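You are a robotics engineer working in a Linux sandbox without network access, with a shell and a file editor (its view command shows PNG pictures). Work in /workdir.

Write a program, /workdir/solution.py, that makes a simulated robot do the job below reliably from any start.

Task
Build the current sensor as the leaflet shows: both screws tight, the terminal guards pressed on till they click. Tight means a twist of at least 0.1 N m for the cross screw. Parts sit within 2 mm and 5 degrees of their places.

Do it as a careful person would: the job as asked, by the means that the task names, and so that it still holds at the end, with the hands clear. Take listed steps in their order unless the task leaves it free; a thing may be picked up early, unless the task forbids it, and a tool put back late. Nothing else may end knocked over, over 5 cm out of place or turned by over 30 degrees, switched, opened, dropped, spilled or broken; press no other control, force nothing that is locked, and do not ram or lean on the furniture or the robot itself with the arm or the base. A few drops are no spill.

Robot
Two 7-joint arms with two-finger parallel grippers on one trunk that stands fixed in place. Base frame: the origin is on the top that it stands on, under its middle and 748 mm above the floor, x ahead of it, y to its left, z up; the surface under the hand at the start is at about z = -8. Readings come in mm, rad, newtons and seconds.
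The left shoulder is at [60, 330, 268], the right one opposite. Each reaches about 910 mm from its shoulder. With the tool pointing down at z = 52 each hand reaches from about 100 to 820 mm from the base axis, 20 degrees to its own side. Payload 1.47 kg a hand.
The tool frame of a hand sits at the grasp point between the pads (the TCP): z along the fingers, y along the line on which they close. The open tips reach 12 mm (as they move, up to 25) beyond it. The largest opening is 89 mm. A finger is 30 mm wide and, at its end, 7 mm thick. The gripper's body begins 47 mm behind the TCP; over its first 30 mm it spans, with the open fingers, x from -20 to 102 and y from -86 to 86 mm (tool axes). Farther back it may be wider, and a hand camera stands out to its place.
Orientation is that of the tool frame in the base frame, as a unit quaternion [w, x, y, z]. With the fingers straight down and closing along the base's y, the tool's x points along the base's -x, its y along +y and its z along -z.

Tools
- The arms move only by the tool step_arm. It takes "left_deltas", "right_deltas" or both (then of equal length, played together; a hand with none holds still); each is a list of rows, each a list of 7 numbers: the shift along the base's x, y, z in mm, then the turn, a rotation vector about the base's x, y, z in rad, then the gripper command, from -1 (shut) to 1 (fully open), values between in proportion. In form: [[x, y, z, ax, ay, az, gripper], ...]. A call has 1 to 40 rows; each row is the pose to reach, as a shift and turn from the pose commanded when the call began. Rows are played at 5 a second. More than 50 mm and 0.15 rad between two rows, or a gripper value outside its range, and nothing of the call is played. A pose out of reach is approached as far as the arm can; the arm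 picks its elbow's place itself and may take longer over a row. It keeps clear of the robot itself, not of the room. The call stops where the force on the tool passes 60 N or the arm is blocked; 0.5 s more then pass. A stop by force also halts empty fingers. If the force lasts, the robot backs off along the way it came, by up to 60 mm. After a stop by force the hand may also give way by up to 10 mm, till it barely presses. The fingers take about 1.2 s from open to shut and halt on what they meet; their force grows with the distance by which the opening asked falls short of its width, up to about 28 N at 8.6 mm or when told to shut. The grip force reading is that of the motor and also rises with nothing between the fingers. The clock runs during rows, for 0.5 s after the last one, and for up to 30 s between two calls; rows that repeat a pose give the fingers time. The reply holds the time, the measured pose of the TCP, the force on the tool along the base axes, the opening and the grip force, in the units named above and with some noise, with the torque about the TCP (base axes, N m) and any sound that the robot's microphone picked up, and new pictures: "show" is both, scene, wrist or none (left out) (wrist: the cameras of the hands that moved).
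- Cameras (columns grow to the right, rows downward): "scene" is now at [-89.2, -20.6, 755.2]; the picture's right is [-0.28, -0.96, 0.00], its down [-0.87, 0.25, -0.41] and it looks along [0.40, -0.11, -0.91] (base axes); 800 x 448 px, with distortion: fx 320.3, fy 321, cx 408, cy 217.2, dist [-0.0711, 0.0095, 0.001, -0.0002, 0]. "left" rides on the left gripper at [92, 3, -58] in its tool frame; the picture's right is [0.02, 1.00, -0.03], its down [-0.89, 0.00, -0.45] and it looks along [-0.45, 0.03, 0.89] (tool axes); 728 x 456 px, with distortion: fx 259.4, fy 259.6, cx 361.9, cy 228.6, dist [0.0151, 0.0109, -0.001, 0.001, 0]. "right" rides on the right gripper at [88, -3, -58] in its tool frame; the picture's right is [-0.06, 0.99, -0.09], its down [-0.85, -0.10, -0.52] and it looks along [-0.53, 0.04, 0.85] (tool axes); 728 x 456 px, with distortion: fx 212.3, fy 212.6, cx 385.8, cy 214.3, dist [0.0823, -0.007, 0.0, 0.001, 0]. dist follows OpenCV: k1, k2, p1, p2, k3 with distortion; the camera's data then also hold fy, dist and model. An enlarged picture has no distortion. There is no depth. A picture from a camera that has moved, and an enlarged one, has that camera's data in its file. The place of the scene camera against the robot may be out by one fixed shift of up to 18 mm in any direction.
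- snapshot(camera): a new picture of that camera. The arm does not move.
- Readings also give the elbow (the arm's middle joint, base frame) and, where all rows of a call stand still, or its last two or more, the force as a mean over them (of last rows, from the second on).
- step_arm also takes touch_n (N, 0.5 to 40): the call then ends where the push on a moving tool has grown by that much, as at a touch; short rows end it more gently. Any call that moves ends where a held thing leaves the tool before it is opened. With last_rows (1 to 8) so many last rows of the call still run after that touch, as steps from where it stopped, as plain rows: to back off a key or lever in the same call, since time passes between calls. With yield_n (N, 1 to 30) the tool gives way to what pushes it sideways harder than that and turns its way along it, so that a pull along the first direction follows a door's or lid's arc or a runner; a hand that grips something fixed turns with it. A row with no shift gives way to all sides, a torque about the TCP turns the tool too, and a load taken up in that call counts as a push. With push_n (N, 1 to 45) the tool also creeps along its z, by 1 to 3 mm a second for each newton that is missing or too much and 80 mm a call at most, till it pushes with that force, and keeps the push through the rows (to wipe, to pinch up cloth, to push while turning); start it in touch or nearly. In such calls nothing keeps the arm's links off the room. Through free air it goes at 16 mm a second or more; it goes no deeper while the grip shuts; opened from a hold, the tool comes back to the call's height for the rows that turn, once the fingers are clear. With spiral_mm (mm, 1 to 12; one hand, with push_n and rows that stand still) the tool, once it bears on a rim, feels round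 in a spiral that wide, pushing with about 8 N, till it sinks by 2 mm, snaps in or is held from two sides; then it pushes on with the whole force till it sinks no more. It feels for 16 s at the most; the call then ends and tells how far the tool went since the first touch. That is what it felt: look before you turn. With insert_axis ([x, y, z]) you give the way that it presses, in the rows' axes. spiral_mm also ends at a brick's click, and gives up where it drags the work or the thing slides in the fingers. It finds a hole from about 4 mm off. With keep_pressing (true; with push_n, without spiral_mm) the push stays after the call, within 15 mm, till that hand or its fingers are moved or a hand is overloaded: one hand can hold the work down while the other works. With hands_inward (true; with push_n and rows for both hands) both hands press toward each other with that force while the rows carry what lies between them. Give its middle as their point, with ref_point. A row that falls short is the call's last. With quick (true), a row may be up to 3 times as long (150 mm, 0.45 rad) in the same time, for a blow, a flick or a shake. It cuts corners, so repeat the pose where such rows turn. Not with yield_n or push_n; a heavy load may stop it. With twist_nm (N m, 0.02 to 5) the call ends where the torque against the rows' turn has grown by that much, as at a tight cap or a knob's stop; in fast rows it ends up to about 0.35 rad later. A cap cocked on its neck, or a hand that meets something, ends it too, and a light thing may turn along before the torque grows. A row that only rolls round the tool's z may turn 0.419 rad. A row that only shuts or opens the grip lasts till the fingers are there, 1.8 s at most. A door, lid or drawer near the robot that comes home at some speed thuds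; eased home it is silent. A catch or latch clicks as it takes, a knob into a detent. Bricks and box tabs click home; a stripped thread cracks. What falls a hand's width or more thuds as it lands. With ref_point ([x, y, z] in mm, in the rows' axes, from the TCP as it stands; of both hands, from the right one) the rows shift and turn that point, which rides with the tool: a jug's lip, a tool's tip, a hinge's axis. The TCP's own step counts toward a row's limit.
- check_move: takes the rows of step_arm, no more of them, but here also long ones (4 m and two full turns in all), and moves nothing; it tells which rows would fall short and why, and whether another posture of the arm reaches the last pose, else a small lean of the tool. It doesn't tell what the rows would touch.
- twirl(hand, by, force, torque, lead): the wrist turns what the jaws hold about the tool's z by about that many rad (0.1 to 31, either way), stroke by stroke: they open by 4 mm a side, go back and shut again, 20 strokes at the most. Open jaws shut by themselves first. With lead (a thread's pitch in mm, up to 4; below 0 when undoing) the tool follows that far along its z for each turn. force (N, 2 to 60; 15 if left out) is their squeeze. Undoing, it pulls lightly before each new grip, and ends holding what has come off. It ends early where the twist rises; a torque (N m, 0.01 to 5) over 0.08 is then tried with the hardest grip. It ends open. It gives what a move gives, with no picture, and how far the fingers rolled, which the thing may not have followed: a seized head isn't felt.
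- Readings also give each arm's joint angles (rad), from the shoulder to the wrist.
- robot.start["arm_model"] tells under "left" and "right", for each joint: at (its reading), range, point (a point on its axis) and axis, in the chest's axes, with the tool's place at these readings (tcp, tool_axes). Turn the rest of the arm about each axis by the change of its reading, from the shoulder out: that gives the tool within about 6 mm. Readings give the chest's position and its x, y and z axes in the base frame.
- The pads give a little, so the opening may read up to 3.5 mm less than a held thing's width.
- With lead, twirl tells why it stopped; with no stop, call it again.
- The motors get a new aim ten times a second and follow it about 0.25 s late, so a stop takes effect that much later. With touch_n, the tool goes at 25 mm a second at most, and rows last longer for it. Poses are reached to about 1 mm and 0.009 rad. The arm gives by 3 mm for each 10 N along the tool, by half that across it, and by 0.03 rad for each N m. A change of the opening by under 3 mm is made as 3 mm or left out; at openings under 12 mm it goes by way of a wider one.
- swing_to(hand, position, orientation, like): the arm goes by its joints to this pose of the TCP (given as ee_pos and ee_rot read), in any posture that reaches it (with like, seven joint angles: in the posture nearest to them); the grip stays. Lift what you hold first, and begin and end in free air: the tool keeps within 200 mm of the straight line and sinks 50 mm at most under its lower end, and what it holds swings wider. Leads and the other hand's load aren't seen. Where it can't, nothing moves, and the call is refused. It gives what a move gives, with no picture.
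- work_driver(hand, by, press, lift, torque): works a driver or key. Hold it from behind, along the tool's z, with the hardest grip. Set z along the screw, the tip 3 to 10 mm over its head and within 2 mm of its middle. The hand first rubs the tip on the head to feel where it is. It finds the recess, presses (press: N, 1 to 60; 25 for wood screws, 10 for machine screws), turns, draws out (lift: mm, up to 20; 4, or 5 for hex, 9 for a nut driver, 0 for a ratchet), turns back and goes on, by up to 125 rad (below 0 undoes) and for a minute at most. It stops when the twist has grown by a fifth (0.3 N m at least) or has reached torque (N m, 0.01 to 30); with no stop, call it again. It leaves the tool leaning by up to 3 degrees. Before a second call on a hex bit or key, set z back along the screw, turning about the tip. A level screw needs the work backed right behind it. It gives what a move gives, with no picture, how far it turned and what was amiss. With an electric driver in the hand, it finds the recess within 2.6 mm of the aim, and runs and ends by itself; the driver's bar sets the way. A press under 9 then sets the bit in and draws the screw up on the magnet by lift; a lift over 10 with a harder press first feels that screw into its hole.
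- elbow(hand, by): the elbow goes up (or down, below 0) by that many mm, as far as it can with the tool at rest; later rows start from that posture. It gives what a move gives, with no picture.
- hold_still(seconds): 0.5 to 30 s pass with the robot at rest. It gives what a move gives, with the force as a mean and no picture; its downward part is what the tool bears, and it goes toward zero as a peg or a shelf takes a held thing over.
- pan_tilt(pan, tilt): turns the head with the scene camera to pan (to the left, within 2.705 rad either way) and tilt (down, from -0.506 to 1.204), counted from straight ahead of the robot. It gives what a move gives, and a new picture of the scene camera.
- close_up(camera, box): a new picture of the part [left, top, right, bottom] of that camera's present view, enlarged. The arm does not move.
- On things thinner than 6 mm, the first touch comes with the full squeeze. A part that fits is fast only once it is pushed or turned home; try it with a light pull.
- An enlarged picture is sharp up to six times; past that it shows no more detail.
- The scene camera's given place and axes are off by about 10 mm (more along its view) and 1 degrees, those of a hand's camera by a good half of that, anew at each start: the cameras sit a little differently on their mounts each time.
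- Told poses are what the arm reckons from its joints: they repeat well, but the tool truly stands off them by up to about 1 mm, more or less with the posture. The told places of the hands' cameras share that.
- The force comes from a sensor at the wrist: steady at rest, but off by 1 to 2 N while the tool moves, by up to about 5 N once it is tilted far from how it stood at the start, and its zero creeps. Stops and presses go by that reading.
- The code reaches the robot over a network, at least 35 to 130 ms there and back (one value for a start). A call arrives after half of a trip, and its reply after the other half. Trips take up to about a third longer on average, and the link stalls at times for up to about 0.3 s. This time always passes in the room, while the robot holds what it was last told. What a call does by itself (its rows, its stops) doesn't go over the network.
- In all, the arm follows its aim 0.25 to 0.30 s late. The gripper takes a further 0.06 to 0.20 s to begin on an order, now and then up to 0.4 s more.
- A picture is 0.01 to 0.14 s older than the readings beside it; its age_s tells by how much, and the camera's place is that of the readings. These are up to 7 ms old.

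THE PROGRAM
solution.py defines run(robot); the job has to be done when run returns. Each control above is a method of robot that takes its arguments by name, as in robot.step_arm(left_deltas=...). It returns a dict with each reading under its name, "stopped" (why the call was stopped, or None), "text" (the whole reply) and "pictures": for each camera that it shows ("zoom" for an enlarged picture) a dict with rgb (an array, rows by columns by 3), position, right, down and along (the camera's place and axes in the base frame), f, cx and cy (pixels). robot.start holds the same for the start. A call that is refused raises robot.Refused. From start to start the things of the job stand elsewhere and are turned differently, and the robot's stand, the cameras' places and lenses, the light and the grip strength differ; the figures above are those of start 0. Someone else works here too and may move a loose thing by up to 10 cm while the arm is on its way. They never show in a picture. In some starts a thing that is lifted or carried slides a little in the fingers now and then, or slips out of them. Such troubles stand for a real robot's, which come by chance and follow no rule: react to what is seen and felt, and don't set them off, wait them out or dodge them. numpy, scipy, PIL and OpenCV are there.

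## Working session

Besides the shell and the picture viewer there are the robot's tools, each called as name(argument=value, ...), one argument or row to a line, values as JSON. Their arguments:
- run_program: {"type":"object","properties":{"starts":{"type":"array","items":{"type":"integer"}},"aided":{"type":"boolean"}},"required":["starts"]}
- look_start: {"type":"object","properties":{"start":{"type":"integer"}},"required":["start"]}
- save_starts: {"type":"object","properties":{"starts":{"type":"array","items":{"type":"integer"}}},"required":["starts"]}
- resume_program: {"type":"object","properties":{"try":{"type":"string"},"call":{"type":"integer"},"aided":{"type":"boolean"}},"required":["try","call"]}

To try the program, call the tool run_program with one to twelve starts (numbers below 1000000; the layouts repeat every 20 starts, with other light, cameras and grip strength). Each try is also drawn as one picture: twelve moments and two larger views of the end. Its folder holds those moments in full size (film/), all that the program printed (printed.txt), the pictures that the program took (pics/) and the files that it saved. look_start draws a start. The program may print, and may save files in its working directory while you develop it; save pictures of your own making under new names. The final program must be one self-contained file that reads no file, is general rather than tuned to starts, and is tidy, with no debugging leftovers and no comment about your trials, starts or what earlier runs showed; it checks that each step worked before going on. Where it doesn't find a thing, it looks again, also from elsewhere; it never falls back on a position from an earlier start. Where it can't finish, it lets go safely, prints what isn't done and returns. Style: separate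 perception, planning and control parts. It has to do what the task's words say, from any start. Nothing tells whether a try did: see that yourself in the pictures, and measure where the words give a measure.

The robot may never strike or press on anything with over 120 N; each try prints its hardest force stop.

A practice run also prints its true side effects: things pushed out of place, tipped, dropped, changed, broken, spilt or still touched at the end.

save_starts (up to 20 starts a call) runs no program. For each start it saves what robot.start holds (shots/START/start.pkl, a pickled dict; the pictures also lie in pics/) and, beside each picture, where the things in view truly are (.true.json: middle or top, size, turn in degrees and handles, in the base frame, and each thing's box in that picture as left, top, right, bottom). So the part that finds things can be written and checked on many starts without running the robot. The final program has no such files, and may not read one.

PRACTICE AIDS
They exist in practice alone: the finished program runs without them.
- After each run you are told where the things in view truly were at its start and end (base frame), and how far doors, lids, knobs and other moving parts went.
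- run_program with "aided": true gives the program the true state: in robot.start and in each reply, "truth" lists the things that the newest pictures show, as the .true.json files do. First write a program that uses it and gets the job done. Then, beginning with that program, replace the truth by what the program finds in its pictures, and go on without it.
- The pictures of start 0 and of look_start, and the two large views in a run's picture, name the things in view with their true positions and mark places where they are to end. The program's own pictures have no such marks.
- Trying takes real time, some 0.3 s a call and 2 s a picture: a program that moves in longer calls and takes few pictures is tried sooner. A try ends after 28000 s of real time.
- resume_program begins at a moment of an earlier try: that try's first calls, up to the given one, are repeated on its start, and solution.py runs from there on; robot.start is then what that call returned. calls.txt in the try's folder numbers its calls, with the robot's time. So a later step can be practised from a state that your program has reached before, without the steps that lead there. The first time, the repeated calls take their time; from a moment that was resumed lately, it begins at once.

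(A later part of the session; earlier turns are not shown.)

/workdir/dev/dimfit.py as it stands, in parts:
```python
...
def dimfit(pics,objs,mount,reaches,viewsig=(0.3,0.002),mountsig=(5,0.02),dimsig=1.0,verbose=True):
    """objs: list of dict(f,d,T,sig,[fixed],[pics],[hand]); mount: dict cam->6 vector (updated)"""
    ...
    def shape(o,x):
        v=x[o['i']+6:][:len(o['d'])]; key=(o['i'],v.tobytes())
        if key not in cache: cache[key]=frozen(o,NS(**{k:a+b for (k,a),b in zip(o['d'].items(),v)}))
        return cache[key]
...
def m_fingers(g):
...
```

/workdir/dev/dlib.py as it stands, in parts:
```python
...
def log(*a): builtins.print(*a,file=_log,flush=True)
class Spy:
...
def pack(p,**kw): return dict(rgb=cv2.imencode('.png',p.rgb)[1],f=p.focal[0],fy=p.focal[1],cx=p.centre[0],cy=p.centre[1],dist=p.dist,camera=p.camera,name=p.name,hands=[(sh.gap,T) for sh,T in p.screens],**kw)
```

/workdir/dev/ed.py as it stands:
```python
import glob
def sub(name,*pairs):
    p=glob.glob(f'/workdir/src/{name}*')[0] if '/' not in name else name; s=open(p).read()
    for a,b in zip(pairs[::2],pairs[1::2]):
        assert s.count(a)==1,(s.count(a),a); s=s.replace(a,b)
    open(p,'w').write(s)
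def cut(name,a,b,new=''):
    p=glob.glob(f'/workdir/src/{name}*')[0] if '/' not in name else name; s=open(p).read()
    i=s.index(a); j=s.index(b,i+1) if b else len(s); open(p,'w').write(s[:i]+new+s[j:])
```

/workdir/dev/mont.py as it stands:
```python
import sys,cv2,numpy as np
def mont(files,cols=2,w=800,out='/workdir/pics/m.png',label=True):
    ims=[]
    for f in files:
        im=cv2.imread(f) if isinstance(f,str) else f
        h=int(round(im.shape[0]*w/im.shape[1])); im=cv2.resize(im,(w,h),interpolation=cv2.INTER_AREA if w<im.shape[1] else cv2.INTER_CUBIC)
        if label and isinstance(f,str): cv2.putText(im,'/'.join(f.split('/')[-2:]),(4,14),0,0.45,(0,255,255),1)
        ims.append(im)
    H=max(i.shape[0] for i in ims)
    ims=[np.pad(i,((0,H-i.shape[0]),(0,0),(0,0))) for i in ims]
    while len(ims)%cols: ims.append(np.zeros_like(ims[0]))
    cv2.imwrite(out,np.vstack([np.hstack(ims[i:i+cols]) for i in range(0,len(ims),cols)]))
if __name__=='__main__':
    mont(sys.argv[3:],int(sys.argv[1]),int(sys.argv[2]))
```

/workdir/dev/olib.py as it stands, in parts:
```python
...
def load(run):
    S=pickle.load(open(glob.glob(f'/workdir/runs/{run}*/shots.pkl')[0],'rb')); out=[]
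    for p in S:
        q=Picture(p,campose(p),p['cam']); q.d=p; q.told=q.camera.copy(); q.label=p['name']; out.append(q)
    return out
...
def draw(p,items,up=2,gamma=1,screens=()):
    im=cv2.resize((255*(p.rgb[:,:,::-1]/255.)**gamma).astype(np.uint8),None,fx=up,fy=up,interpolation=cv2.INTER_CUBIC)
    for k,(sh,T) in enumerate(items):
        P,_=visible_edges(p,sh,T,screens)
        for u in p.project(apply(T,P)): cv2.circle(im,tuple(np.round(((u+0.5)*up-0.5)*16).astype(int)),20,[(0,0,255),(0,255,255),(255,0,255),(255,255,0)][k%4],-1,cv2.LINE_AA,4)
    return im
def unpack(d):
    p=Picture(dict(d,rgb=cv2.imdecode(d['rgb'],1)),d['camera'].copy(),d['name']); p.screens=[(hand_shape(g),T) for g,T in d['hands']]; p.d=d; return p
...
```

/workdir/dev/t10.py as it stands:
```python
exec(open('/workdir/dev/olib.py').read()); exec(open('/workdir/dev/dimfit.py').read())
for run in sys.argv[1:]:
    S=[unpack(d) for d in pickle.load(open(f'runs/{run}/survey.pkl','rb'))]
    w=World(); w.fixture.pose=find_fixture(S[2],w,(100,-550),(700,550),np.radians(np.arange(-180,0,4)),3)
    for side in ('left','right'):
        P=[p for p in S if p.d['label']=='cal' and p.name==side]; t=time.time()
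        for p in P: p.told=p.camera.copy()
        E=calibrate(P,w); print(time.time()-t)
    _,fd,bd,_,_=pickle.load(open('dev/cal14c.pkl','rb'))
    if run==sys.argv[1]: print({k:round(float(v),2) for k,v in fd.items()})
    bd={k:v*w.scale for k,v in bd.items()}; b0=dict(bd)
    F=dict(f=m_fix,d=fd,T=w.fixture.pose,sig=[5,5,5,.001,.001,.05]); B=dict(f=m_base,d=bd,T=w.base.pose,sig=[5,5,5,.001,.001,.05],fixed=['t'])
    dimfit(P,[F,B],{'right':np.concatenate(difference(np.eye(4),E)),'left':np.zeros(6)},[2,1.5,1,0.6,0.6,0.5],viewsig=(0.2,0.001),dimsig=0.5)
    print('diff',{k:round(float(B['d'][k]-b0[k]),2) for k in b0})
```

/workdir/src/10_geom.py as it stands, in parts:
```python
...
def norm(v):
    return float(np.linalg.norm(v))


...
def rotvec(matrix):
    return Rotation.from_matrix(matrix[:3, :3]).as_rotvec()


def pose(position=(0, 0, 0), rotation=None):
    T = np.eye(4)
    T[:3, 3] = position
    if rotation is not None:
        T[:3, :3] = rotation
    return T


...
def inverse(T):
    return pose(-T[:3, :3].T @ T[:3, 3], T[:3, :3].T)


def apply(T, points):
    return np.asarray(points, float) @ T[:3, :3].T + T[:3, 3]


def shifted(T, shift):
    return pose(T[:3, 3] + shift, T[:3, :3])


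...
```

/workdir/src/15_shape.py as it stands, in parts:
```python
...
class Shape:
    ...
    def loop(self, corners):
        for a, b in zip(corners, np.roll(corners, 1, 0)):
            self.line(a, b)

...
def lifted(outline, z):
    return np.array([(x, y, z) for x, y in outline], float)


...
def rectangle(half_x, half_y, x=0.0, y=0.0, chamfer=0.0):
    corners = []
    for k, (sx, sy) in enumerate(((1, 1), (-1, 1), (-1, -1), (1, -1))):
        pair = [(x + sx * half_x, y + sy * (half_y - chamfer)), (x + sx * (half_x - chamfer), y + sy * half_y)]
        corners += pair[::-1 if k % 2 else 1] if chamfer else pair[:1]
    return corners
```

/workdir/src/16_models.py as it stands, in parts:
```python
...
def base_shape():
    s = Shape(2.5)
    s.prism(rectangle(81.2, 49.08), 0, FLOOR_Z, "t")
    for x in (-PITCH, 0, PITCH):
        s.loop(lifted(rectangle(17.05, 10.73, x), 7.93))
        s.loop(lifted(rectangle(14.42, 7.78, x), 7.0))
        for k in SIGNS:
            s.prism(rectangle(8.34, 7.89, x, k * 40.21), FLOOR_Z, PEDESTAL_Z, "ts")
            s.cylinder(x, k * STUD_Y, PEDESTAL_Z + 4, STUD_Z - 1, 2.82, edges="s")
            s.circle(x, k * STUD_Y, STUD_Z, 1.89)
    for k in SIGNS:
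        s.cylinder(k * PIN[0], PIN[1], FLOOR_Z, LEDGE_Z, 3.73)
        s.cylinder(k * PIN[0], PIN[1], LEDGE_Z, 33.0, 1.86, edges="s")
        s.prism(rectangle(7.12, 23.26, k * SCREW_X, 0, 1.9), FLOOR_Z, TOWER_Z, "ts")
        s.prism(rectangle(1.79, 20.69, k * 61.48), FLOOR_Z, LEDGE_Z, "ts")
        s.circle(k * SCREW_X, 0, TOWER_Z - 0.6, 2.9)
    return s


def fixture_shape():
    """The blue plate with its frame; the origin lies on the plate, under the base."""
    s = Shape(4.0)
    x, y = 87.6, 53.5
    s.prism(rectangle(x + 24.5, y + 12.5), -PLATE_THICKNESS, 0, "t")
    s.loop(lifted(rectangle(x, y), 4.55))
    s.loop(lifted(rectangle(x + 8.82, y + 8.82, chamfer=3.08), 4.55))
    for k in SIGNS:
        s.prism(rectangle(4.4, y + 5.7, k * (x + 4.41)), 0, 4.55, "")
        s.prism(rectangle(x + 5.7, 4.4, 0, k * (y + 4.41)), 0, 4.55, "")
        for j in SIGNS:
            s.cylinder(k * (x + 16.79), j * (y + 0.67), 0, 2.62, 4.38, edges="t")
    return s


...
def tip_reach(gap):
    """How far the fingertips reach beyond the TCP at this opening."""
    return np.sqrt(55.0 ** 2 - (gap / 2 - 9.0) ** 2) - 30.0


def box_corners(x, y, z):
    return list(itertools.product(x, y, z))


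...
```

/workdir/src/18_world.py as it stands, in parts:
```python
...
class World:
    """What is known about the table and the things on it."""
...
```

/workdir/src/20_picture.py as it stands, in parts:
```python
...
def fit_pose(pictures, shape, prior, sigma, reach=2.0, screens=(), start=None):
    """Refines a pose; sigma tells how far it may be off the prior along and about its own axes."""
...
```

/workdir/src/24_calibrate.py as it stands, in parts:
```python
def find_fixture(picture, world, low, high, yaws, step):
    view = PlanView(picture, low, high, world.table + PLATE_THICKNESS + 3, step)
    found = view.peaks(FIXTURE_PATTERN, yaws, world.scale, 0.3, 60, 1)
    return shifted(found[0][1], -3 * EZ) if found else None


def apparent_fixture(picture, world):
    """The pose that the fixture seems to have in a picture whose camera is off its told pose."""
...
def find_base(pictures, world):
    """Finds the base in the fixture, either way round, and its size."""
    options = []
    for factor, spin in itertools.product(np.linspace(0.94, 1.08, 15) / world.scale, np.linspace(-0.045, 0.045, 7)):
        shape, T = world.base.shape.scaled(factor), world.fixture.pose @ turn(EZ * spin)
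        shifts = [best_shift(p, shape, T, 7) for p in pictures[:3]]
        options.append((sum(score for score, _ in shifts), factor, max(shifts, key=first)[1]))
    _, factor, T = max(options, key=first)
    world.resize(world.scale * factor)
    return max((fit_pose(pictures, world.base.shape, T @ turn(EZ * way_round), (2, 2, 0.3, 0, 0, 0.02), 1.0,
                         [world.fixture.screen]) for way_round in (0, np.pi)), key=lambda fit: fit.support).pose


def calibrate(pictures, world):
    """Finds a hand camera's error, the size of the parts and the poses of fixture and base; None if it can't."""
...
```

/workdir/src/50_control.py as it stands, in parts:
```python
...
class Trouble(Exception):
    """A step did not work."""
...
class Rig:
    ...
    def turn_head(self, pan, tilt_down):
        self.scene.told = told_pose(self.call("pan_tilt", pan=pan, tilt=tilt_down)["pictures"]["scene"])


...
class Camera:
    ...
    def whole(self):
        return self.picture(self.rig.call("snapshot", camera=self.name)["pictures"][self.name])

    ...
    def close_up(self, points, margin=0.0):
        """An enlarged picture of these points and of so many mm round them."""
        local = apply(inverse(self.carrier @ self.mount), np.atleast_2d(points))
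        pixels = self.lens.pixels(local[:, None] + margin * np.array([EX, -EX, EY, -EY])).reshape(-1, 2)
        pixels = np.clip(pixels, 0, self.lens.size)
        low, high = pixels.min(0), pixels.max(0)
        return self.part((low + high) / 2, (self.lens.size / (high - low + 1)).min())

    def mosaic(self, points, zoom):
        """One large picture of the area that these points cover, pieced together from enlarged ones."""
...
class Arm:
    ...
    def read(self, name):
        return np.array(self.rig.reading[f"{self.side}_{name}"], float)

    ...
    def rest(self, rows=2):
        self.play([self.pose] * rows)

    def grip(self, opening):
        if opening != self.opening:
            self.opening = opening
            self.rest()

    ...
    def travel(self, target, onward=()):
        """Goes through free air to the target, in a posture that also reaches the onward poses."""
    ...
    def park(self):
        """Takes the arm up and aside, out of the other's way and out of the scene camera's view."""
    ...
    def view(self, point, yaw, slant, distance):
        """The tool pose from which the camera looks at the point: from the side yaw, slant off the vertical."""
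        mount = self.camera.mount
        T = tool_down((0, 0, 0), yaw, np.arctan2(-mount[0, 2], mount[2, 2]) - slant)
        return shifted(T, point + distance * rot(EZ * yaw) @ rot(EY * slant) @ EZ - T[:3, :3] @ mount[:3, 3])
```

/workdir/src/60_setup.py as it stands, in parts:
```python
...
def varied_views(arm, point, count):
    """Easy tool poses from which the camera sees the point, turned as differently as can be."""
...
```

```bash
cd /workdir && sed -i "s/for p in P: p.told=p.camera.copy()/for p in P: p.told=p.camera.copy(); p.d['tools']={side:p.d['tool']}; p.d['q']={side:p.d['tool'].ravel()}/" dev/t10.py && python3 dev/t10.py 007_start16 007_start2 | cut -c1-700
```

```text
calibrated 0.6237488037158011 1.050949343997346 [-4.67 -1.82  4.88] [ 1.83 -3.88 -5.36] [351.65 -38.15   1.15] [-1.33 -2.68] -90.86189362198155 [-0.04  0.06  0.2 ]
7.834994316101074
calibrated 0.6643418943137563 1.0509313378703478 [-0.66 -0.16 -6.61] [ -1.36  -2.23 -13.9 ] [352.2  -38.14  -0.35] [-1.14  1.92] -90.99573598200223 [-0.05  0.09  0.05]
7.319765090942383
{'hx': 112.1, 'hy': 65.99, 't': 8.69, 'ox': 96.42, 'oy': 62.31, 'c': 3.08, 'ix': 87.6, 'iy': 53.5, 'h': 4.69, 'px': 104.39, 'py': 54.17, 'pz': 2.77, 'pr': 4.38}
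support 0.79
m_fix [352.12 -38.18  -0.41] yaw -91.07 tilt 0.24 hx=111.95?, hy=66.04, t=9.24?, ox=96.33?, oy=62.25, c=3.13?, ix=87.42?, iy=53.32, h=4.55, px=104.29?, py=54.10, pz=2.63?, pr=4.27
m_base [352.14 -38.16  -0.55] yaw -91.08 tilt 0.13 hx=85.10, hy=51.11, t=3.99, pitch=44.72, pox=17.90, poy=11.22, pix=16.07, piy=7.79, rim=8.56, sy=43.75, ped=8.69, pedy=8.68, pedz=10.78, sz=24.58, sr=2.88, sr2=1.94, px=22.37, py=14.94, pz=29.84?, pr=3.81, pz2=35.72?, pr2=1.96, thx=7.48, thy=24.44, tx=74.03, tc=2.01, tz=34.18, lx=62.81, ly=21.75, lz=29.80, holex=73.85, holer=3.20, pedc=42.73, rim2=6.33
mount right [-0.59 -0.24 -6.29] [-0.1  -0.15 -0.71]
diff {'hx': -0.2, 'hy': -0.43, 't': 0.0, 'pitch': 0.04, 'pox': -0.03, 'poy': -0.05, 'pix': 0.93, 'piy': -0.36, 'rim': 0.23, 'sy': 0.02, 'ped': -0.07, 'pedy': 0.39, 'pedz': -0.22, 'sz': 0.24, 'sr': -0.08, 'sr2': -0.05, 'px': 0.02, 'py': 0.03, 'pz': 0.16, 'pr': -0.11, 'pz2': 0.1, 'pr2': 0.01, 'thx': -0.0, 'thy': -0.01, 'tx': 0.05, 'tc': 0.01, 'tz': 0.1, 'lx': 0.07, 'ly': 0.0, 'lz': 0.0, 'holex': 0.25, 'holer': 0.15, 'pedc': 0.48, 'rim2': -1.04}
calibrated 0.7378476245088109 0.9851430550089004 [-4.96  1.95 15.33] [3.85 5.12 2.3 ] [326.38 141.33   2.54] [ 1.46 -0.86] -92.3596063547693 [-0.02  0.07  0.05]
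7.410183429718018
calibrated 0.7553935574045856 0.9849475541156386 [ 1.3  -3.05 -3.5 ] [ 0.56  5.1  -2.07] [326.28 141.86   2.97] [-1.39  1.08] -92.22297599497107 [-0.04  0.06  0.04]
6.93781304359436
support 0.82
m_fix [326.22 141.84   2.97] yaw -92.20 tilt 0.10 hx=112.01?, hy=66.11, t=8.57?, ox=96.39?, oy=62.29, c=3.12?, ix=87.53?, iy=53.44, h=4.43, px=104.33?, py=54.17, pz=2.51?, pr=4.27
m_base [326.21 141.88   2.91] yaw -92.20 tilt 0.10 hx=79.99, hy=48.42, t=3.74, pitch=41.86, pox=16.75, poy=10.52, pix=14.87, piy=8.66, rim=7.83, sy=41.00, ped=8.18, pedy=7.66, pedz=10.21, sz=22.79, sr=2.71, sr2=1.81, px=20.95, py=14.01, pz=27.77?, pr=3.58, pz2=33.28?, pr2=1.84, thx=7.01, thy=22.89, tx=69.36, tc=1.85, tz=31.80, lx=58.79, ly=20.33, lz=27.77, holex=69.16, holer=3.01, pedc=39.54, rim2=5.70
mount right [ 1.22 -3.08 -3.38] [ 0.03  0.31 -0.15]
diff {'hx': 0.04, 'hy': 0.11, 't': 0.0, 'pitch': -0.02, 'pox': -0.05, 'poy': -0.05, 'pix': 0.68, 'piy': 1.01, 'rim': 0.02, 'sy': 0.02, 'ped': -0.04, 'pedy': -0.1, 'pedz': -0.1, 'sz': -0.02, 'sr': -0.06, 'sr2': -0.05, 'px': -0.0, 'py': 0.03, 'pz': -0.05, 'pr': -0.09, 'pz2': -0.1, 'pr2': 0.01, 'thx': -0.01, 'thy': -0.02, 'tx': 0.03, 'tc': -0.02, 'tz': -0.14, 'lx': -0.01, 'ly': -0.05, 'lz': -0.16, 'holex': 0.17, 'holer': 0.15, 'pedc': -0.07, 'rim2': -1.2}
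```

```bash
cd /workdir
cd dev; python3 - <<'E'
from ed import *
sub('16',"        s.loop(lifted(rectangle(14.42, 7.78, x), 7.0))\n","        s.loop(lifted(rectangle(15.3, 8.75, x), 7.93))\n","x, y = 87.6, 53.5","x, y = 87.55, 53.45")
sub('24',"itertools.product(np.linspace(0.94, 1.08, 15) / world.scale, np.linspace(-0.045, 0.045, 7))","itertools.product(np.linspace(0.93, 1.09, 11) / world.scale, np.linspace(-0.04, 0.04, 5))","for p in pictures[:3]]","for p in pictures[:2]]")
E
cd ..; cat >> src/60_setup.py <<'E'


def calibrate_hand(arm, world):
    """Looks at the fixture from several sides to learn how the hand's camera sits."""
    for count in (5, 8):
        arm.camera.error, pictures = np.eye(4), []
        aim = world.fixture.pose[:3, 3]
        for T in varied_views(arm, aim, count):
            try:
                arm.travel(shifted(T, world.fixture.pose[:3, 3] - aim))
            except Unreachable:
                continue
            arm.rest(1)
            pictures.append(arm.camera.close_up(apply(world.fixture.pose, world.fixture.shape.box), 22 if pictures else 50))
            seeming = apparent_fixture(pictures[0], world) if len(pictures) == 1 else None
            if seeming is not None:
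                world.fixture.pose = pose((*seeming[:2, 3], aim[2]), seeming[:3, :3])
        keep(pictures, 'cal')  # DEV
        error = calibrate(pictures, world)
        if error is not None:
            arm.camera.error = error
            return
    raise Trouble(f"the {arm.side} camera does not make out the base")


def calibrate_scene(camera, world):
    """Corrects the scene camera by the fixture, whose place the hands' cameras have measured."""
    picture = camera.close_up(apply(world.fixture.pose, world.fixture.shape.box), 45)
    keep([picture], 'fix')  # DEV
    T = apparent_fixture(picture, world)
    if T is not None:
        T = fit_pose([picture], world.fixture.shape, T, (10, 10, 15, 0.02, 0.02, 0.02), 3, [(world.base.shape, T)]).pose
        camera.error = camera.error @ inverse(picture.camera) @ world.fixture.pose @ inverse(T) @ picture.camera
E
cat >> dev/dlib.py <<'E'
KEPT=[]; SPY=[]
def keep(pictures,label,**kw):
    for p in pictures: KEPT.append(pack(p,label=label,n=SPY[0].n,truth=SPY[0].last.get('truth'),**kw))
E
cat > solution.py <<'E'
exec(open('/workdir/dev/dlib.py').read())
def run(robot):
    robot=Spy(robot); SPY.append(robot); world=World(); rig=Rig(robot,world)
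    try:
        rig.turn_head(0.0,1.15)
        T=find_fixture(rig.scene.whole(),world,(100,-550),(700,550),np.radians(np.arange(-180,0,4)),3)
        world.fixture.pose=world.base.pose=T
        for arm in sorted(rig.arms,key=lambda a:-abs(a.pose[1,3])): arm.park()
        for arm in rig.arms:
            calibrate_hand(arm,world); info=dict(error=arm.camera.error,fixture=world.fixture.pose,base=world.base.pose,scale=world.scale)
            side=arm._planner.side
            for P,yaw in (((330,330*side,0),0),((90,150*side,0),0.0)):
                arm.travel(arm.view(np.array(P,float),yaw,0.3,340)); arm.rest(1)
                keep([arm.camera.whole()],'whole',tool=arm.pose,**info)
                for k in (-1,1): keep([arm.camera.close_up(apply(arm.pose,[(0,k*(arm.gap/2+3),tip_reach(arm.gap)-12)]),20)],'finger',tool=arm.pose,gap=arm.gap)
                g=np.array(box_corners(np.arange(-270,271,20),np.arange(-270,271,20),[0])); g=g[np.linalg.norm(g,axis=1)<(270 if P[0]>200 else 170)]+P
                keep([arm.camera.mosaic(g,3)],'mosaic',tool=arm.pose,**info)
                arm.grip(30 if P[0]>200 else FULL_GAP)
            arm.park()
        calibrate_scene(rig.scene,world)
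        grid=np.array(box_corners(np.arange(-80,700,20),np.arange(-640,641,20),[0]))
        keep([rig.scene.mosaic(grid,4.5)],'mosaic',**info)
    except Exception: log(traceback.format_exc()); print('FAILED')
    pickle.dump(KEPT,open('survey.pkl','wb')); print('real',time.time()-robot.t0)
E
```

```text
(no output)
```

run_program(
  starts=[100,106,109,110,112,113,117,118],
  aided=true,
)

```text
start 100: the program ran to its end; ended at 111 s after 130 calls; force stops 0; side effects: none; picture: runs/008_start100/film.png
truly, at the start (base frame, mm): steel core middle [196.0, -176.0, 4.0], turned 89.0 degrees; copper bar middle [203.0, 149.0, 6.0], turned -62.0 degrees; sensing block middle [27.0, -190.0, -1.0], turned 158.0 degrees; steel core middle [83.0, 221.0, 4.0], turned -103.0 degrees; copper bar middle [232.0, 139.0, 6.0], turned -59.0 degrees; sensing block middle [422.0, -70.0, -1.0], turned 7.0 degrees; steel core middle [194.0, 40.0, 4.0], turned -109.0 degrees; copper bar middle [275.0, 82.0, 6.0], turned -62.0 degrees; sensing block middle [78.0, 42.0, -1.0], turned 22.0 degrees; long circuit board middle [419.0, -259.0, 12.0], turned 5.0 degrees; sensor hood middle [252.0, -440.0, 3.0], turned -79.0 degrees; cross screw middle [348.0, -320.0, -4.0], turned 178.0 degrees; terminal guard middle [227.0, -255.0, -1.0], turned 35.0 degrees; terminal guard middle [135.0, -184.0, -1.0], turned -64.0 degrees; leaflet middle [605.0, -14.0, 126.0], turned -52.0 degrees; cross screwdriver middle [451.0, -31.0, 7.0], turned -52.0 degrees
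truly, at the end (base frame, mm): steel core middle [196.0, -176.0, 4.0], turned 89.0 degrees; copper bar middle [203.0, 149.0, 6.0], turned -62.0 degrees; sensing block middle [27.0, -190.0, -1.0], turned 158.0 degrees; steel core middle [83.0, 221.0, 4.0], turned -103.0 degrees; copper bar middle [232.0, 139.0, 6.0], turned -59.0 degrees; sensing block middle [422.0, -70.0, -1.0], turned 7.0 degrees; steel core middle [194.0, 40.0, 4.0], turned -109.0 degrees; copper bar middle [275.0, 82.0, 6.0], turned -62.0 degrees; sensing block middle [78.0, 42.0, -1.0], turned 22.0 degrees; long circuit board middle [419.0, -259.0, 12.0], turned 5.0 degrees; sensor hood middle [252.0, -440.0, 3.0], turned -79.0 degrees; cross screw middle [348.0, -320.0, -4.0], turned 178.0 degrees; terminal guard middle [227.0, -255.0, -1.0], turned 35.0 degrees; cross screw middle [230.0, -1.0, -4.0], turned -144.0 degrees; terminal guard middle [135.0, -184.0, -1.0], turned -64.0 degrees; current sensor base middle [334.0, -92.0, 19.0], turned -52.0 degrees
real 130.9477698802948

start 106: the program ran to its end; ended at 103 s after 121 calls; force stops 0; side effects: none; picture: runs/008_start106/film.png
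truly, at the start (base frame, mm): steel core middle [237.0, 307.0, 8.0], turned -156.0 degrees; copper bar middle [288.0, 406.0, -2.0], turned -123.0 degrees; sensing block middle [434.0, 545.0, 3.0], turned 150.0 degrees; steel core middle [277.0, 196.0, 8.0], turned -108.0 degrees; copper bar middle [473.0, 445.0, 6.0], turned -95.0 degrees; sensing block middle [229.0, 66.0, 3.0], turned -94.0 degrees; steel core middle [172.0, 195.0, 8.0], turned -93.0 degrees; copper bar middle [409.0, 394.0, 10.0], turned -101.0 degrees; sensing block middle [276.0, 512.0, 3.0], turned 139.0 degrees; long circuit board middle [308.0, -123.0, 6.0], turned 132.0 degrees; sensor hood middle [531.0, -106.0, 7.0], turned -165.0 degrees; terminal guard middle [111.0, 113.0, 3.0], turned 16.0 degrees; terminal guard middle [117.0, -80.0, 3.0], turned 152.0 degrees; capacitor middle [571.0, 500.0, 18.0], turned -104.0 degrees; capacitor middle [583.0, 541.0, 18.0], turned -107.0 degrees; capacitor middle [614.0, 489.0, 18.0], turned -105.0 degrees
truly, at the end (base frame, mm): steel core middle [237.0, 307.0, 8.0], turned -156.0 degrees; copper bar middle [288.0, 406.0, -2.0], turned -123.0 degrees; sensing block middle [434.0, 545.0, 3.0], turned 150.0 degrees; steel core middle [277.0, 196.0, 8.0], turned -108.0 degrees; copper bar middle [473.0, 445.0, 6.0], turned -95.0 degrees; sensing block middle [229.0, 66.0, 3.0], turned -94.0 degrees; steel core middle [172.0, 195.0, 8.0], turned -93.0 degrees; copper bar middle [409.0, 394.0, 10.0], turned -101.0 degrees; sensing block middle [276.0, 512.0, 3.0], turned 139.0 degrees; long circuit board middle [308.0, -123.0, 6.0], turned 132.0 degrees; sensor hood middle [531.0, -106.0, 7.0], turned -165.0 degrees; cross screw middle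 [84.0, 480.0, 0.0], turned 160.0 degrees; terminal guard middle [111.0, 113.0, 3.0], turned 16.0 degrees; cross screw middle [110.0, 166.0, 0.0], turned -163.0 degrees; terminal guard middle [117.0, -80.0, 3.0], turned 152.0 degrees; current sensor base middle [356.0, 180.0, 23.0], turned -88.0 degrees
real 124.42279958724976

start 109: the program ran to its end; ended at 109 s after 121 calls; force stops 0; side effects: none; picture: runs/008_start109/film.png
truly, at the start (base frame, mm): steel core middle [298.0, 234.0, 10.0], turned -73.0 degrees; copper bar middle [309.0, 366.0, 1.0], turned -79.0 degrees; sensing block middle [198.0, 369.0, 6.0], turned 144.0 degrees; steel core middle [428.0, 419.0, 10.0], turned 142.0 degrees; copper bar middle [370.0, 304.0, 13.0], turned -88.0 degrees; sensing block middle [88.0, 122.0, 6.0], turned -179.0 degrees; steel core middle [213.0, -17.0, 10.0], turned 46.0 degrees; copper bar middle [366.0, 263.0, 13.0], turned -79.0 degrees; sensing block middle [9.0, 190.0, 6.0], turned -94.0 degrees; long circuit board middle [209.0, -265.0, 8.0], turned -165.0 degrees; sensor hood middle [469.0, -199.0, 10.0], turned 6.0 degrees; terminal guard middle [172.0, -151.0, 6.0], turned -165.0 degrees; terminal guard middle [141.0, -64.0, 6.0], turned 111.0 degrees; leaflet middle [605.0, 130.0, 136.0], turned -82.0 degrees; cross screwdriver middle [447.0, 68.0, 13.0], turned -58.0 degrees; current sensor base middle [316.0, 65.0, 25.0], turned -86.0 degrees
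truly, at the end (base frame, mm): steel core middle [298.0, 234.0, 10.0], turned -73.0 degrees; copper bar middle [309.0, 366.0, 1.0], turned -79.0 degrees; sensing block middle [198.0, 369.0, 6.0], turned 144.0 degrees; steel core middle [428.0, 419.0, 10.0], turned 142.0 degrees; copper bar middle [370.0, 304.0, 13.0], turned -88.0 degrees; sensing block middle [88.0, 122.0, 6.0], turned -179.0 degrees; steel core middle [213.0, -17.0, 10.0], turned 46.0 degrees; copper bar middle [366.0, 263.0, 13.0], turned -79.0 degrees; sensing block middle [9.0, 190.0, 6.0], turned -94.0 degrees; long circuit board middle [209.0, -265.0, 8.0], turned -165.0 degrees; sensor hood middle [469.0, -199.0, 10.0], turned 6.0 degrees; cross screw middle [221.0, 173.0, 3.0], turned 99.0 degrees; terminal guard middle [172.0, -151.0, 6.0], turned -165.0 degrees; cross screw middle [183.0, 103.0, 3.0], turned -121.0 degrees; terminal guard middle [141.0, -64.0, 6.0], turned 111.0 degrees; capacitor middle [539.0, 447.0, 22.0], turned -83.0 degrees
real 122.43179607391357

start 110: the program ran to its end; ended at 106 s after 124 calls; force stops 0; side effects: none; picture: runs/008_start110/film.png
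truly, at the start (base frame, mm): steel core middle [75.0, 131.0, 4.0], turned 58.0 degrees; copper bar middle [354.0, 328.0, 7.0], turned -89.0 degrees; sensing block middle [-5.0, 102.0, 0.0], turned -121.0 degrees; steel core middle [309.0, 262.0, 4.0], turned 106.0 degrees; copper bar middle [379.0, 291.0, 7.0], turned -100.0 degrees; sensing block middle [166.0, 405.0, 0.0], turned 104.0 degrees; steel core middle [174.0, 208.0, 4.0], turned -175.0 degrees; copper bar middle [360.0, 220.0, 7.0], turned -84.0 degrees; sensing block middle [167.0, 158.0, 0.0], turned 27.0 degrees; long circuit board middle [247.0, -328.0, 3.0], turned 35.0 degrees; sensor hood middle [122.0, -147.0, 4.0], turned -14.0 degrees; cross screw middle [239.0, 79.0, -3.0], turned 100.0 degrees; terminal guard middle [116.0, 18.0, 0.0], turned 132.0 degrees; cross screw middle [210.0, 130.0, -3.0], turned 104.0 degrees; terminal guard middle [365.0, -214.0, 0.0], turned -103.0 degrees; cross screwdriver middle [454.0, 56.0, 8.0], turned -76.0 degrees
truly, at the end (base frame, mm): steel core middle [75.0, 131.0, 4.0], turned 58.0 degrees; copper bar middle [354.0, 328.0, 7.0], turned -89.0 degrees; sensing block middle [-5.0, 102.0, 0.0], turned -121.0 degrees; steel core middle [309.0, 262.0, 4.0], turned 106.0 degrees; copper bar middle [379.0, 291.0, 7.0], turned -100.0 degrees; sensing block middle [166.0, 405.0, 0.0], turned 104.0 degrees; steel core middle [174.0, 208.0, 4.0], turned -175.0 degrees; copper bar middle [360.0, 220.0, 7.0], turned -84.0 degrees; sensing block middle [167.0, 158.0, 0.0], turned 27.0 degrees; long circuit board middle [247.0, -328.0, 3.0], turned 35.0 degrees; sensor hood middle [122.0, -147.0, 4.0], turned -14.0 degrees; cross screw middle [239.0,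 79.0, -3.0], turned 100.0 degrees; terminal guard middle [116.0, 18.0, 0.0], turned 132.0 degrees; cross screw middle [210.0, 130.0, -3.0], turned 104.0 degrees; terminal guard middle [365.0, -214.0, 0.0], turned -103.0 degrees; capacitor middle [586.0, 395.0, 15.0], turned -87.0 degrees
real 121.32515525817871

start 112: the program ran to its end; ended at 103 s after 123 calls; force stops 0; side effects: none; picture: runs/008_start112/film.png
truly, at the start (base frame, mm): steel core middle [506.0, 211.0, 10.0], turned -53.0 degrees; copper bar middle [504.0, 368.0, 9.0], turned -112.0 degrees; sensing block middle [227.0, 176.0, 6.0], turned 122.0 degrees; steel core middle [268.0, 297.0, 10.0], turned 157.0 degrees; copper bar middle [457.0, 295.0, 13.0], turned -89.0 degrees; sensing block middle [160.0, 136.0, 6.0], turned 141.0 degrees; steel core middle [416.0, 464.0, 10.0], turned -114.0 degrees; copper bar middle [411.0, 248.0, 1.0], turned -103.0 degrees; sensing block middle [251.0, -46.0, 6.0], turned -95.0 degrees; long circuit board middle [173.0, -168.0, 9.0], turned 42.0 degrees; sensor hood middle [415.0, -268.0, 10.0], turned 104.0 degrees; cross screw middle [278.0, 182.0, 3.0], turned 176.0 degrees; terminal guard middle [97.0, 8.0, 5.0], turned 110.0 degrees; cross screw middle [401.0, -104.0, 3.0], turned -83.0 degrees; terminal guard middle [285.0, -159.0, 5.0], turned 100.0 degrees; cross screwdriver middle [498.0, 81.0, 13.0], turned -91.0 degrees
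truly, at the end (base frame, mm): steel core middle [506.0, 211.0, 10.0], turned -53.0 degrees; copper bar middle [504.0, 368.0, 9.0], turned -112.0 degrees; sensing block middle [227.0, 176.0, 6.0], turned 122.0 degrees; steel core middle [268.0, 297.0, 10.0], turned 157.0 degrees; copper bar middle [457.0, 295.0, 13.0], turned -89.0 degrees; sensing block middle [160.0, 136.0, 6.0], turned 141.0 degrees; steel core middle [416.0, 464.0, 10.0], turned -114.0 degrees; copper bar middle [411.0, 248.0, 1.0], turned -103.0 degrees; sensing block middle [251.0, -46.0, 6.0], turned -95.0 degrees; long circuit board middle [173.0, -168.0, 9.0], turned 42.0 degrees; sensor hood middle [415.0, -268.0, 10.0], turned 104.0 degrees; cross screw middle [278.0, 182.0, 3.0], turned 176.0 degrees; terminal guard middle [97.0, 8.0, 5.0], turned 110.0 degrees; cross screw middle [401.0, -104.0, 3.0], turned -83.0 degrees; terminal guard middle [285.0, -159.0, 5.0], turned 100.0 degrees; capacitor middle [619.0, 453.0, 21.0], turned -88.0 degrees
real 121.58299040794373

start 113: the program ran to its end; ended at 106 s after 120 calls; force stops 0; side effects: none; picture: runs/008_start113/film.png
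truly, at the start (base frame, mm): steel core middle [269.0, 9.0, 8.0], turned -77.0 degrees; copper bar middle [454.0, 264.0, -2.0], turned -84.0 degrees; sensing block middle [294.0, 71.0, 3.0], turned 45.0 degrees; steel core middle [294.0, 125.0, 8.0], turned -6.0 degrees; copper bar middle [426.0, 190.0, 10.0], turned -78.0 degrees; sensing block middle [315.0, 185.0, 3.0], turned -45.0 degrees; steel core middle [105.0, 233.0, 8.0], turned -115.0 degrees; copper bar middle [379.0, 109.0, 7.0], turned -57.0 degrees; sensing block middle [225.0, 20.0, 3.0], turned -26.0 degrees; long circuit board middle [184.0, -203.0, 13.0], turned 13.0 degrees; sensor hood middle [478.0, -299.0, 7.0], turned -25.0 degrees; cross screw middle [299.0, -126.0, 0.0], turned 46.0 degrees; terminal guard middle [120.0, -201.0, 4.0], turned -25.0 degrees; cross screw middle [168.0, -70.0, 0.0], turned -155.0 degrees; terminal guard middle [246.0, -327.0, 3.0], turned 163.0 degrees; current sensor base middle [379.0, -62.0, 23.0], turned -84.0 degrees
truly, at the end (base frame, mm): steel core middle [269.0, 9.0, 8.0], turned -77.0 degrees; copper bar middle [454.0, 264.0, -2.0], turned -84.0 degrees; sensing block middle [294.0, 71.0, 3.0], turned 45.0 degrees; steel core middle [294.0, 125.0, 8.0], turned -6.0 degrees; copper bar middle [426.0, 190.0, 10.0], turned -78.0 degrees; sensing block middle [315.0, 185.0, 3.0], turned -45.0 degrees; steel core middle [105.0, 233.0, 8.0], turned -115.0 degrees; copper bar middle [379.0, 109.0, 7.0], turned -57.0 degrees; sensing block middle [225.0, 20.0, 3.0], turned -26.0 degrees; long circuit board middle [184.0, -203.0, 13.0], turned 13.0 degrees; sensor hood middle [478.0, -299.0, 7.0], turned -25.0 degrees; cross screw middle [299.0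, -126.0, 0.0], turned 46.0 degrees; terminal guard middle [120.0, -201.0, 4.0], turned -25.0 degrees; cross screw middle [168.0, -70.0, 0.0], turned -155.0 degrees; terminal guard middle [246.0, -327.0, 3.0], turned 163.0 degrees; heat sink middle [590.0, 472.0, 9.0], turned -54.0 degrees
real 122.67983078956604

start 117: the program ran to its end; ended at 115 s after 130 calls; force stops 0; side effects: none; picture: runs/008_start117/film.png
truly, at the start (base frame, mm): steel core middle [298.0, 65.0, 10.0], turned 134.0 degrees; copper bar middle [404.0, 91.0, 1.0], turned -70.0 degrees; sensing block middle [198.0, 80.0, 6.0], turned -147.0 degrees; steel core middle [123.0, -31.0, 10.0], turned 167.0 degrees; copper bar middle [444.0, -21.0, 13.0], turned -74.0 degrees; sensing block middle [192.0, -85.0, 6.0], turned -29.0 degrees; steel core middle [174.0, -278.0, 10.0], turned 47.0 degrees; copper bar middle [313.0, -63.0, 1.0], turned -80.0 degrees; sensing block middle [273.0, -131.0, 6.0], turned -90.0 degrees; long circuit board middle [278.0, -564.0, 9.0], turned 108.0 degrees; sensor hood middle [143.0, -488.0, 10.0], turned -75.0 degrees; cross screw middle [495.0, -40.0, 3.0], turned 115.0 degrees; terminal guard middle [406.0, -445.0, 5.0], turned -96.0 degrees; cross screw middle [233.0, -313.0, 3.0], turned -53.0 degrees; terminal guard middle [437.0, -557.0, 5.0], turned 27.0 degrees; capacitor middle [635.0, 58.0, 20.0], turned -88.0 degrees
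truly, at the end (base frame, mm): steel core middle [298.0, 65.0, 10.0], turned 134.0 degrees; copper bar middle [404.0, 91.0, 1.0], turned -70.0 degrees; sensing block middle [198.0, 80.0, 6.0], turned -147.0 degrees; steel core middle [123.0, -31.0, 10.0], turned 167.0 degrees; copper bar middle [444.0, -21.0, 13.0], turned -74.0 degrees; sensing block middle [192.0, -85.0, 6.0], turned -29.0 degrees; steel core middle [174.0, -278.0, 10.0], turned 47.0 degrees; copper bar middle [313.0, -63.0, 1.0], turned -80.0 degrees; sensing block middle [273.0, -131.0, 6.0], turned -90.0 degrees; long circuit board middle [278.0, -564.0, 9.0], turned 108.0 degrees; sensor hood middle [143.0, -488.0, 10.0], turned -75.0 degrees; terminal guard middle [406.0, -445.0, 5.0], turned -96.0 degrees; cross screw middle [233.0, -313.0, 3.0], turned -53.0 degrees; terminal guard middle [437.0, -557.0, 5.0], turned 27.0 degrees; current sensor base middle [362.0, -227.0, 26.0], turned -92.0 degrees; cross screwdriver middle [462.0, -304.0, 14.0], turned -92.0 degrees
real 131.78996968269348

start 118: the program ran to its end; ended at 107 s after 131 calls; force stops 0; side effects: none; picture: runs/008_start118/film.png
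truly, at the start (base frame, mm): steel core middle [239.0, 363.0, 3.0], turned 176.0 degrees; copper bar middle [354.0, 296.0, -7.0], turned -55.0 degrees; sensing block middle [238.0, -96.0, -1.0], turned -106.0 degrees; steel core middle [163.0, 232.0, 3.0], turned 125.0 degrees; copper bar middle [400.0, 256.0, 5.0], turned -97.0 degrees; sensing block middle [258.0, 162.0, -1.0], turned 31.0 degrees; steel core middle [467.0, -62.0, 3.0], turned 106.0 degrees; copper bar middle [444.0, 183.0, 5.0], turned -66.0 degrees; sensing block middle [78.0, 181.0, -1.0], turned -132.0 degrees; long circuit board middle [367.0, -172.0, 10.0], turned 39.0 degrees; sensor hood middle [77.0, -172.0, 3.0], turned -76.0 degrees; cross screw middle [146.0, 185.0, -5.0], turned 154.0 degrees; terminal guard middle [184.0, -45.0, -2.0], turned -90.0 degrees; cross screw middle [96.0, 111.0, -5.0], turned 119.0 degrees; terminal guard middle [215.0, -338.0, -2.0], turned -52.0 degrees; current sensor base middle [362.0, -2.0, 19.0], turned -83.0 degrees
truly, at the end (base frame, mm): steel core middle [239.0, 363.0, 3.0], turned 176.0 degrees; copper bar middle [354.0, 296.0, -7.0], turned -55.0 degrees; sensing block middle [238.0, -96.0, -1.0], turned -106.0 degrees; steel core middle [163.0, 232.0, 3.0], turned 125.0 degrees; copper bar middle [400.0, 256.0, 5.0], turned -97.0 degrees; sensing block middle [258.0, 162.0, -1.0], turned 31.0 degrees; steel core middle [467.0, -62.0, 3.0], turned 106.0 degrees; copper bar middle [444.0, 183.0, 5.0], turned -66.0 degrees; sensing block middle [78.0, 181.0, -1.0], turned -132.0 degrees; long circuit board middle [367.0, -172.0, 10.0], turned 39.0 degrees; sensor hood middle [77.0, -172.0, 3.0], turned -76.0 degrees; cross screw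 middle [146.0, 185.0, -5.0], turned 154.0 degrees; terminal guard middle [184.0, -45.0, -2.0], turned -90.0 degrees; cross screw middle [96.0, 111.0, -5.0], turned 119.0 degrees; terminal guard middle [215.0, -338.0, -2.0], turned -52.0 degrees; capacitor middle [573.0, 360.0, 13.0], turned -60.0 degrees
real 120.40444612503052
```

```bash
cd /workdir; grep -h -E "calibrated|REFUSED|fall short|Trace" runs/008*/log.txt | cut -c1-200 | awk '{ $2=substr($2,1,4); $3=substr($3,1,6); print }'; sed -n 40,60p dev/dimfit.py | cut -c1-200; cat dev/t5.py | cut -c1-250
```

```text
calibrated 0.64 1.0173 [-2.39 -1.5 0.83] [-12.22 8.32 3.59] [334.15 -91.49 1.81] [-0.4 2.51] -51.80396858420049 [ 0.02 0.17 -0.02]
calibrated 0.68 1.0165 [-0.18 3.31 1.51] [-1.27 2.26 3.74] [334.32 -91.39 2.28] [-2.1 4.78] -51.664180511508725 [-0.08 0.16 -0.02]
calibrated 0.71 1.0043 [-2.96 -2.46 -3.32] [ -1.69 -14.17 -3.69] [356.43 180.36 6.05] [-0.68 1.46] -87.91658475828407 [-0.04 0.13 0.01]
calibrated 0.60 1.0054 [ 3.39 -3.11 -6.8 ] [ -5.29 -18.92 12.87] [356.73 179.59 6.71] [-1. 3.25] -88.5774313617927 [-0.13 0.06 -0.19]
calibrated 0.76 0.9808 [-1.17 3.3 3.46] [ 2.36 -7.09 0.72] [315.93 65.74 8.82] [-2.21 1.44] -86.57807375781739 [-0.06 0.03 -0.05]
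calibrated 0.78 0.9800 [1.69 0.14 2.24] [-1.74 -3.96 8.77] [316.15 65.69 9.33] [-1.61 2.22] -86.55974865483827 [0.03 0.04 0.01]
calibrated 0.70 1.0577 [-4.97 2.88 0.99] [9.12 9.08 6.11] [325.44 39.87 2.64] [-1.08 -0.33] -87.58686664052168 [0.02 0.13 0.24]
calibrated 0.75 1.0585 [5.12 4.26 9.95] [-8.54 -3.17 5.56] [325.54 39.44 2.51] [1.13 0.54] -87.55584531457396 [ 0.01 -0.04 0.08]
calibrated 0.73 0.9961 [-3.17 -0.7 -5.09] [ -3.02 3.82 -14.32] [371.39 90.14 8.49] [0.48 1.37] -91.43812756686745 [ 0.02 0.04 -0. ]
calibrated 0.77 0.9961 [4.95 3.83 2.28] [ 1.57 -9.29 -0.43] [371.55 90.32 8.9 ] [-0.51 1.54] -91.46982175811848 [-0.01 0.05 0.07]
calibrated 0.63 1.0366 [ 4.67 2.36 -9.64] [-3.58 9.04 5.44] [378.9 -62.13 4.97] [-0.82 -2.26] -83.58266948946063 [-0.02 -0.17 0.08]
calibrated 0.66 1.0367 [-1.02 0.85 9.22] [-15.57 -1.46 2.6 ] [379.15 -62.07 5.16] [-1.26 -1.05] -83.67785295679776 [ 0.02 -0. 0.1 ]
calibrated 0.62 1.0339 [ -4.08 5.91 -15.44] [0.33 7.86 2.23] [ 362.31 -226.88 9.4 ] [-2.58 -1.15] -91.60088614190227 [0.02 0.01 0.22]
calibrated 0.67 1.0351 [ 3.83 2.79 -2.98] [-7.43 -4.47 -8.7 ] [ 364.35 -227.29 7.6 ] [1.3 5.82] -91.56842095344169 [0. 0.11 0.23]
calibrated 0.73 1.0376 [ 5.41 -0.46 -4.95] [-3.86 2.88 5.86] [361.66 -2.46 1.63] [-0.32 -1.71] -83.34589954691747 [-0.03 -0.15 0.15]
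calibrated 0.75 1.0374 [-1.31 -0.77 -0.72] [-1.96 -0.69 3.36] [361.43 -2.44 1.15] [-0.56 -0.57] -83.39553440316757 [ 0. -0.06 0.18]
    for p in pics:
        if not hasattr(p,'e'): p.e=np.zeros(6)
    x=[];sig=[]
    for c in cams: x+=list(mount[c]); sig+=[mountsig[0]]*3+[mountsig[1]]*3
    for p in pics: x+=list(p.e); sig+=[viewsig[0]]*3+[viewsig[1]]*3 if p.name!='scene' else [0]*6
    for o in objs:
        o['i']=len(x); x+=[0]*(6+len(o['d'])); sig+=list(o['sig'])+[0 if k in o.get('fixed',()) else dimsig for k in o['d']]
    x=np.array(x,float); sig=np.array(sig,float)
    def tool(p,i,x): return nudged(p.d['tools'][p.name],x[6*(len(cams)+i):][:6])
    def cam(p,i,x):
        m=x[6*cams.index(p.name):][:6]
        if p.name=='scene': return nudged(p.told,m)
        return nudged(tool(p,i,x)@inverse(p.d['tools'][p.name])@p.told,m)
    cache={}
    def shape(o,x):
        v=x[o['i']+6:][:len(o['d'])]; key=(o['i'],v.tobytes())
        if key not in cache: cache[key]=frozen(o,NS(**{k:a+b for (k,a),b in zip(o['d'].items(),v)}))
        return cache[key]
    def opose(o,p,i,x):
        T=nudged(o['T'],x[o['i']:])
        if 'hand' in o: T=(tool(p,i,x) if o['hand']==p.name else p.d['tools'][o['hand']])@T
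exec(open('/workdir/dev/olib.py').read()); exec(open('/workdir/dev/dimfit.py').read())
P=load('004'); Q=load('005'); D=np.radians
mount,fd,bd,FT,BT=pickle.load(open('dev/cal14c.pkl','rb'))
for p in P+Q:
    if p.name!='scene': p.camera=nudged(p.told,mount[p.name])
ims=[]
pics=P[30:34]; sh=m_screw(NS(**d_screw)); best=[]
for y in range(0,360,10):
    T=pose((369,-387,4),rot(EZ*D(y))@rot(EY*D(75.5))); sc,u=best_shift(pics[0],sh,T,8,spread=6); best.append((sc,y,pose(pics[0].at_height(u,4),T[:3,:3])))
best.sort(key=lambda b:-b[0]); print([(round(b[0],2),b[1]) for b in best[:8]])
o=dict(f=m_screw,d=d_screw,T=best[0][2],sig=[2,2,2,.1,.1,0])
dimfit(pics,[o],dict(mount),[1.2,1,0.6,0.6,0.5],viewsig=(0.15,0.001),dimsig=0.5,mountsig=(0,0))
ims+=[draw(p,[(o['shape'],o['T'])],1) for p in pics[:3]]
for pics in ([Q[40]],[Q[41]],[Q[43]],[Q[24],Q[28],Q[36]],[Q[21],Q[31],Q[33]]):
    g=pics[0].d['gaps']['right']
    o=dict(f=m_fingers(g),d=d_fing,T=np.eye(4),sig=[1,1,1,.002,.002,.002],hand='right')
    dimfit(pics,[o],dict(mount),[2,1.2,1,0.6,0.6,0.5],viewsig=(0.1,0.001),dimsig=0.5*(len(pics)>1),mountsig=(0,0)); print(g)
    ims+=[draw(pics[len(pics)//2],[(o['shape'],pics[0].d['tools']['right']@o['T'])],1,gamma=0.5)]
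p=P[37]; a,b=p.at_height([[108,332],[715,55]],13.5); print(a,b,norm(a-b)); T=pose(a,rot(EZ*np.arctan2(*(b-a)[1::-1])))@pose([96,0,0])
mont(ims[:3]+ims[4:7],3,560); im=cv2.imread('pics/m.png'); o=ortho(p,T,105,20,8)[:,:1680]; cv2.imwrite('pics/m.png',np.vstack([im,o]))
```

```bash
cd /workdir && cat > dev/t12.py <<'E'
exec(open('/workdir/dev/olib.py').read()); exec(open('/workdir/dev/dimfit.py').read())
ims=[]; DD=[]; TT=[]
for run in sorted(glob.glob('runs/008*')):
    S=[unpack(d) for d in pickle.load(open(f'{run}/survey.pkl','rb')) if d['label']=='finger']
    for side in ('left','right'):
        P=[p for p in S if p.name==side]
        for p in P: p.told=p.camera.copy(); p.d['tools']={side:p.d['tool']}; p.screens=[]
        for pics in (P[:2],P[2:]):
            g=pics[0].d['gap']
            o=dict(f=m_fingers(g),d=dict(d_fing,y2=6.9,y3=13.5,c=4,y1=1.5),T=np.eye(4),sig=[1,1,1,.003,.003,.01],hand=side)
            dimfit(pics,[o],{side:np.zeros(6)},[2,1.2,1,0.6,0.5],viewsig=(0.01,0.0001),dimsig=0,mountsig=(0,0),verbose=False)
            print(run[-3:],side,g,o['T'][:3,3],rotvec(o['T'])*1e3); TT.append(o['T'][:3,3])
            if len(ims)<9 : ims+=[draw(pics[0],[(o['shape'],pics[0].d['tool']@o['T'])],1,gamma=0.5)]
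print(np.mean(TT[::2],0),np.std(TT[::2],0),np.mean(TT[1::2],0),np.std(TT[1::2],0))
mont(ims,3,640)
E
python3 dev/t12.py
```

```text
support 0.69
100 left 89.0 [ 1.08 -0.22 -0.68] [-0.42 -0.98 -1.57]
support 0.83
100 left 29.4 [ 1.3   0.04 -1.27] [-0.03 -0.37 -0.88]
support 0.76
100 right 89.0 [ 0.39  0.28 -0.81] [ 0.49 -0.14 -5.8 ]
support 0.82
100 right 30.1 [ 0.63  0.17 -0.84] [ 0.32 -0.09 -7.93]
support 0.74
106 left 88.8 [ 1.09  0.38 -0.99] [ 7.25 -4.1  10.51]
support 0.83
106 left 30.0 [ 0.86  0.02 -1.13] [-0.37  0.16 -0.03]
support 0.62
106 right 88.8 [ 1.46  0.58 -1.21] [ 1.98 -3.16 -2.87]
support 0.81
106 right 30.0 [ 1.07  0.89 -2.15] [ 1.61 -0.29 14.57]
support 0.77
109 left 88.8 [ 0.85  0.15 -0.94] [0.82 0.11 2.51]
support 0.80
109 left 29.6 [ 0.95 -0.02 -1.  ] [-0.47  0.13  1.25]
support 0.75
109 right 88.8 [ 0.76  0.15 -1.55] [ 4.23 -2.52  6.43]
support 0.83
109 right 30.0 [ 0.82  0.4  -1.47] [ 0.65 -0.16  2.07]
support 0.74
110 left 88.7 [ 0.59 -0.02 -1.59] [ 0.9  -0.15  5.64]
support 0.80
110 left 30.4 [ 0.95 -0.09 -1.82] [-0.93  0.06 -0.2 ]
support 0.75
110 right 88.7 [ 0.78 -0.14 -1.6 ] [-3.4  -5.34 -1.59]
support 0.82
110 right 29.9 [ 0.3  -0.04 -1.54] [-1.02 -0.18  0.21]
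support 0.67
112 left 88.8 [ 0.67  0.39 -1.19] [ 0.95 -1.25 -1.14]
support 0.82
112 left 29.9 [ 1.1   0.34 -1.57] [-0.17 -0.27 -1.51]
support 0.77
112 right 88.8 [ 0.68  0.3  -1.38] [-2.33 -1.07 -6.06]
support 0.79
112 right 29.9 [ 1.05  0.05 -1.55] [1.44 0.12 2.66]
support 0.68
113 left 88.8 [ 0.35  0.54 -0.67] [ 0.16 -2.32  2.93]
support 0.82
113 left 30.0 [ 0.89  0.24 -1.58] [-0.54 -0.39  0.05]
support 0.74
113 right 88.8 [ 0.56 -0.34 -0.15] [-2.58 -3.38 -7.09]
support 0.81
113 right 30.5 [ 0.62  0.02 -0.47] [-0.46  0.29 -3.94]
support 0.70
117 left 88.8 [ 1.2   0.47 -2.25] [ 7.47 -3.57  6.66]
support 0.78
117 left 30.0 [ 0.75 -0.12 -1.57] [ 0.27 -0.37 -2.15]
support 0.74
117 right 88.8 [ 0.55 -0.28  0.53] [ 1.69 -0.04 -4.55]
support 0.83
117 right 30.0 [0.84 0.02 0.44] [ 0.35 -0.1  -1.77]
support 0.75
118 left 88.8 [ 1.02 -0.03 -1.59] [-6.58 -4.36 -8.71]
support 0.81
118 left 29.6 [ 0.72  0.09 -1.16] [-0.2  -0.78  2.39]
support 0.72
118 right 88.8 [ 0.61  0.1  -0.98] [-2.43 -1.09 -2.77]
support 0.84
118 right 30.0 [ 0.88  0.15 -1.23] [-0.49 -0.42 -0.99]
[ 0.79  0.15 -1.06] [0.3  0.28 0.63] [ 0.86  0.14 -1.24] [0.22 0.24 0.58]
```

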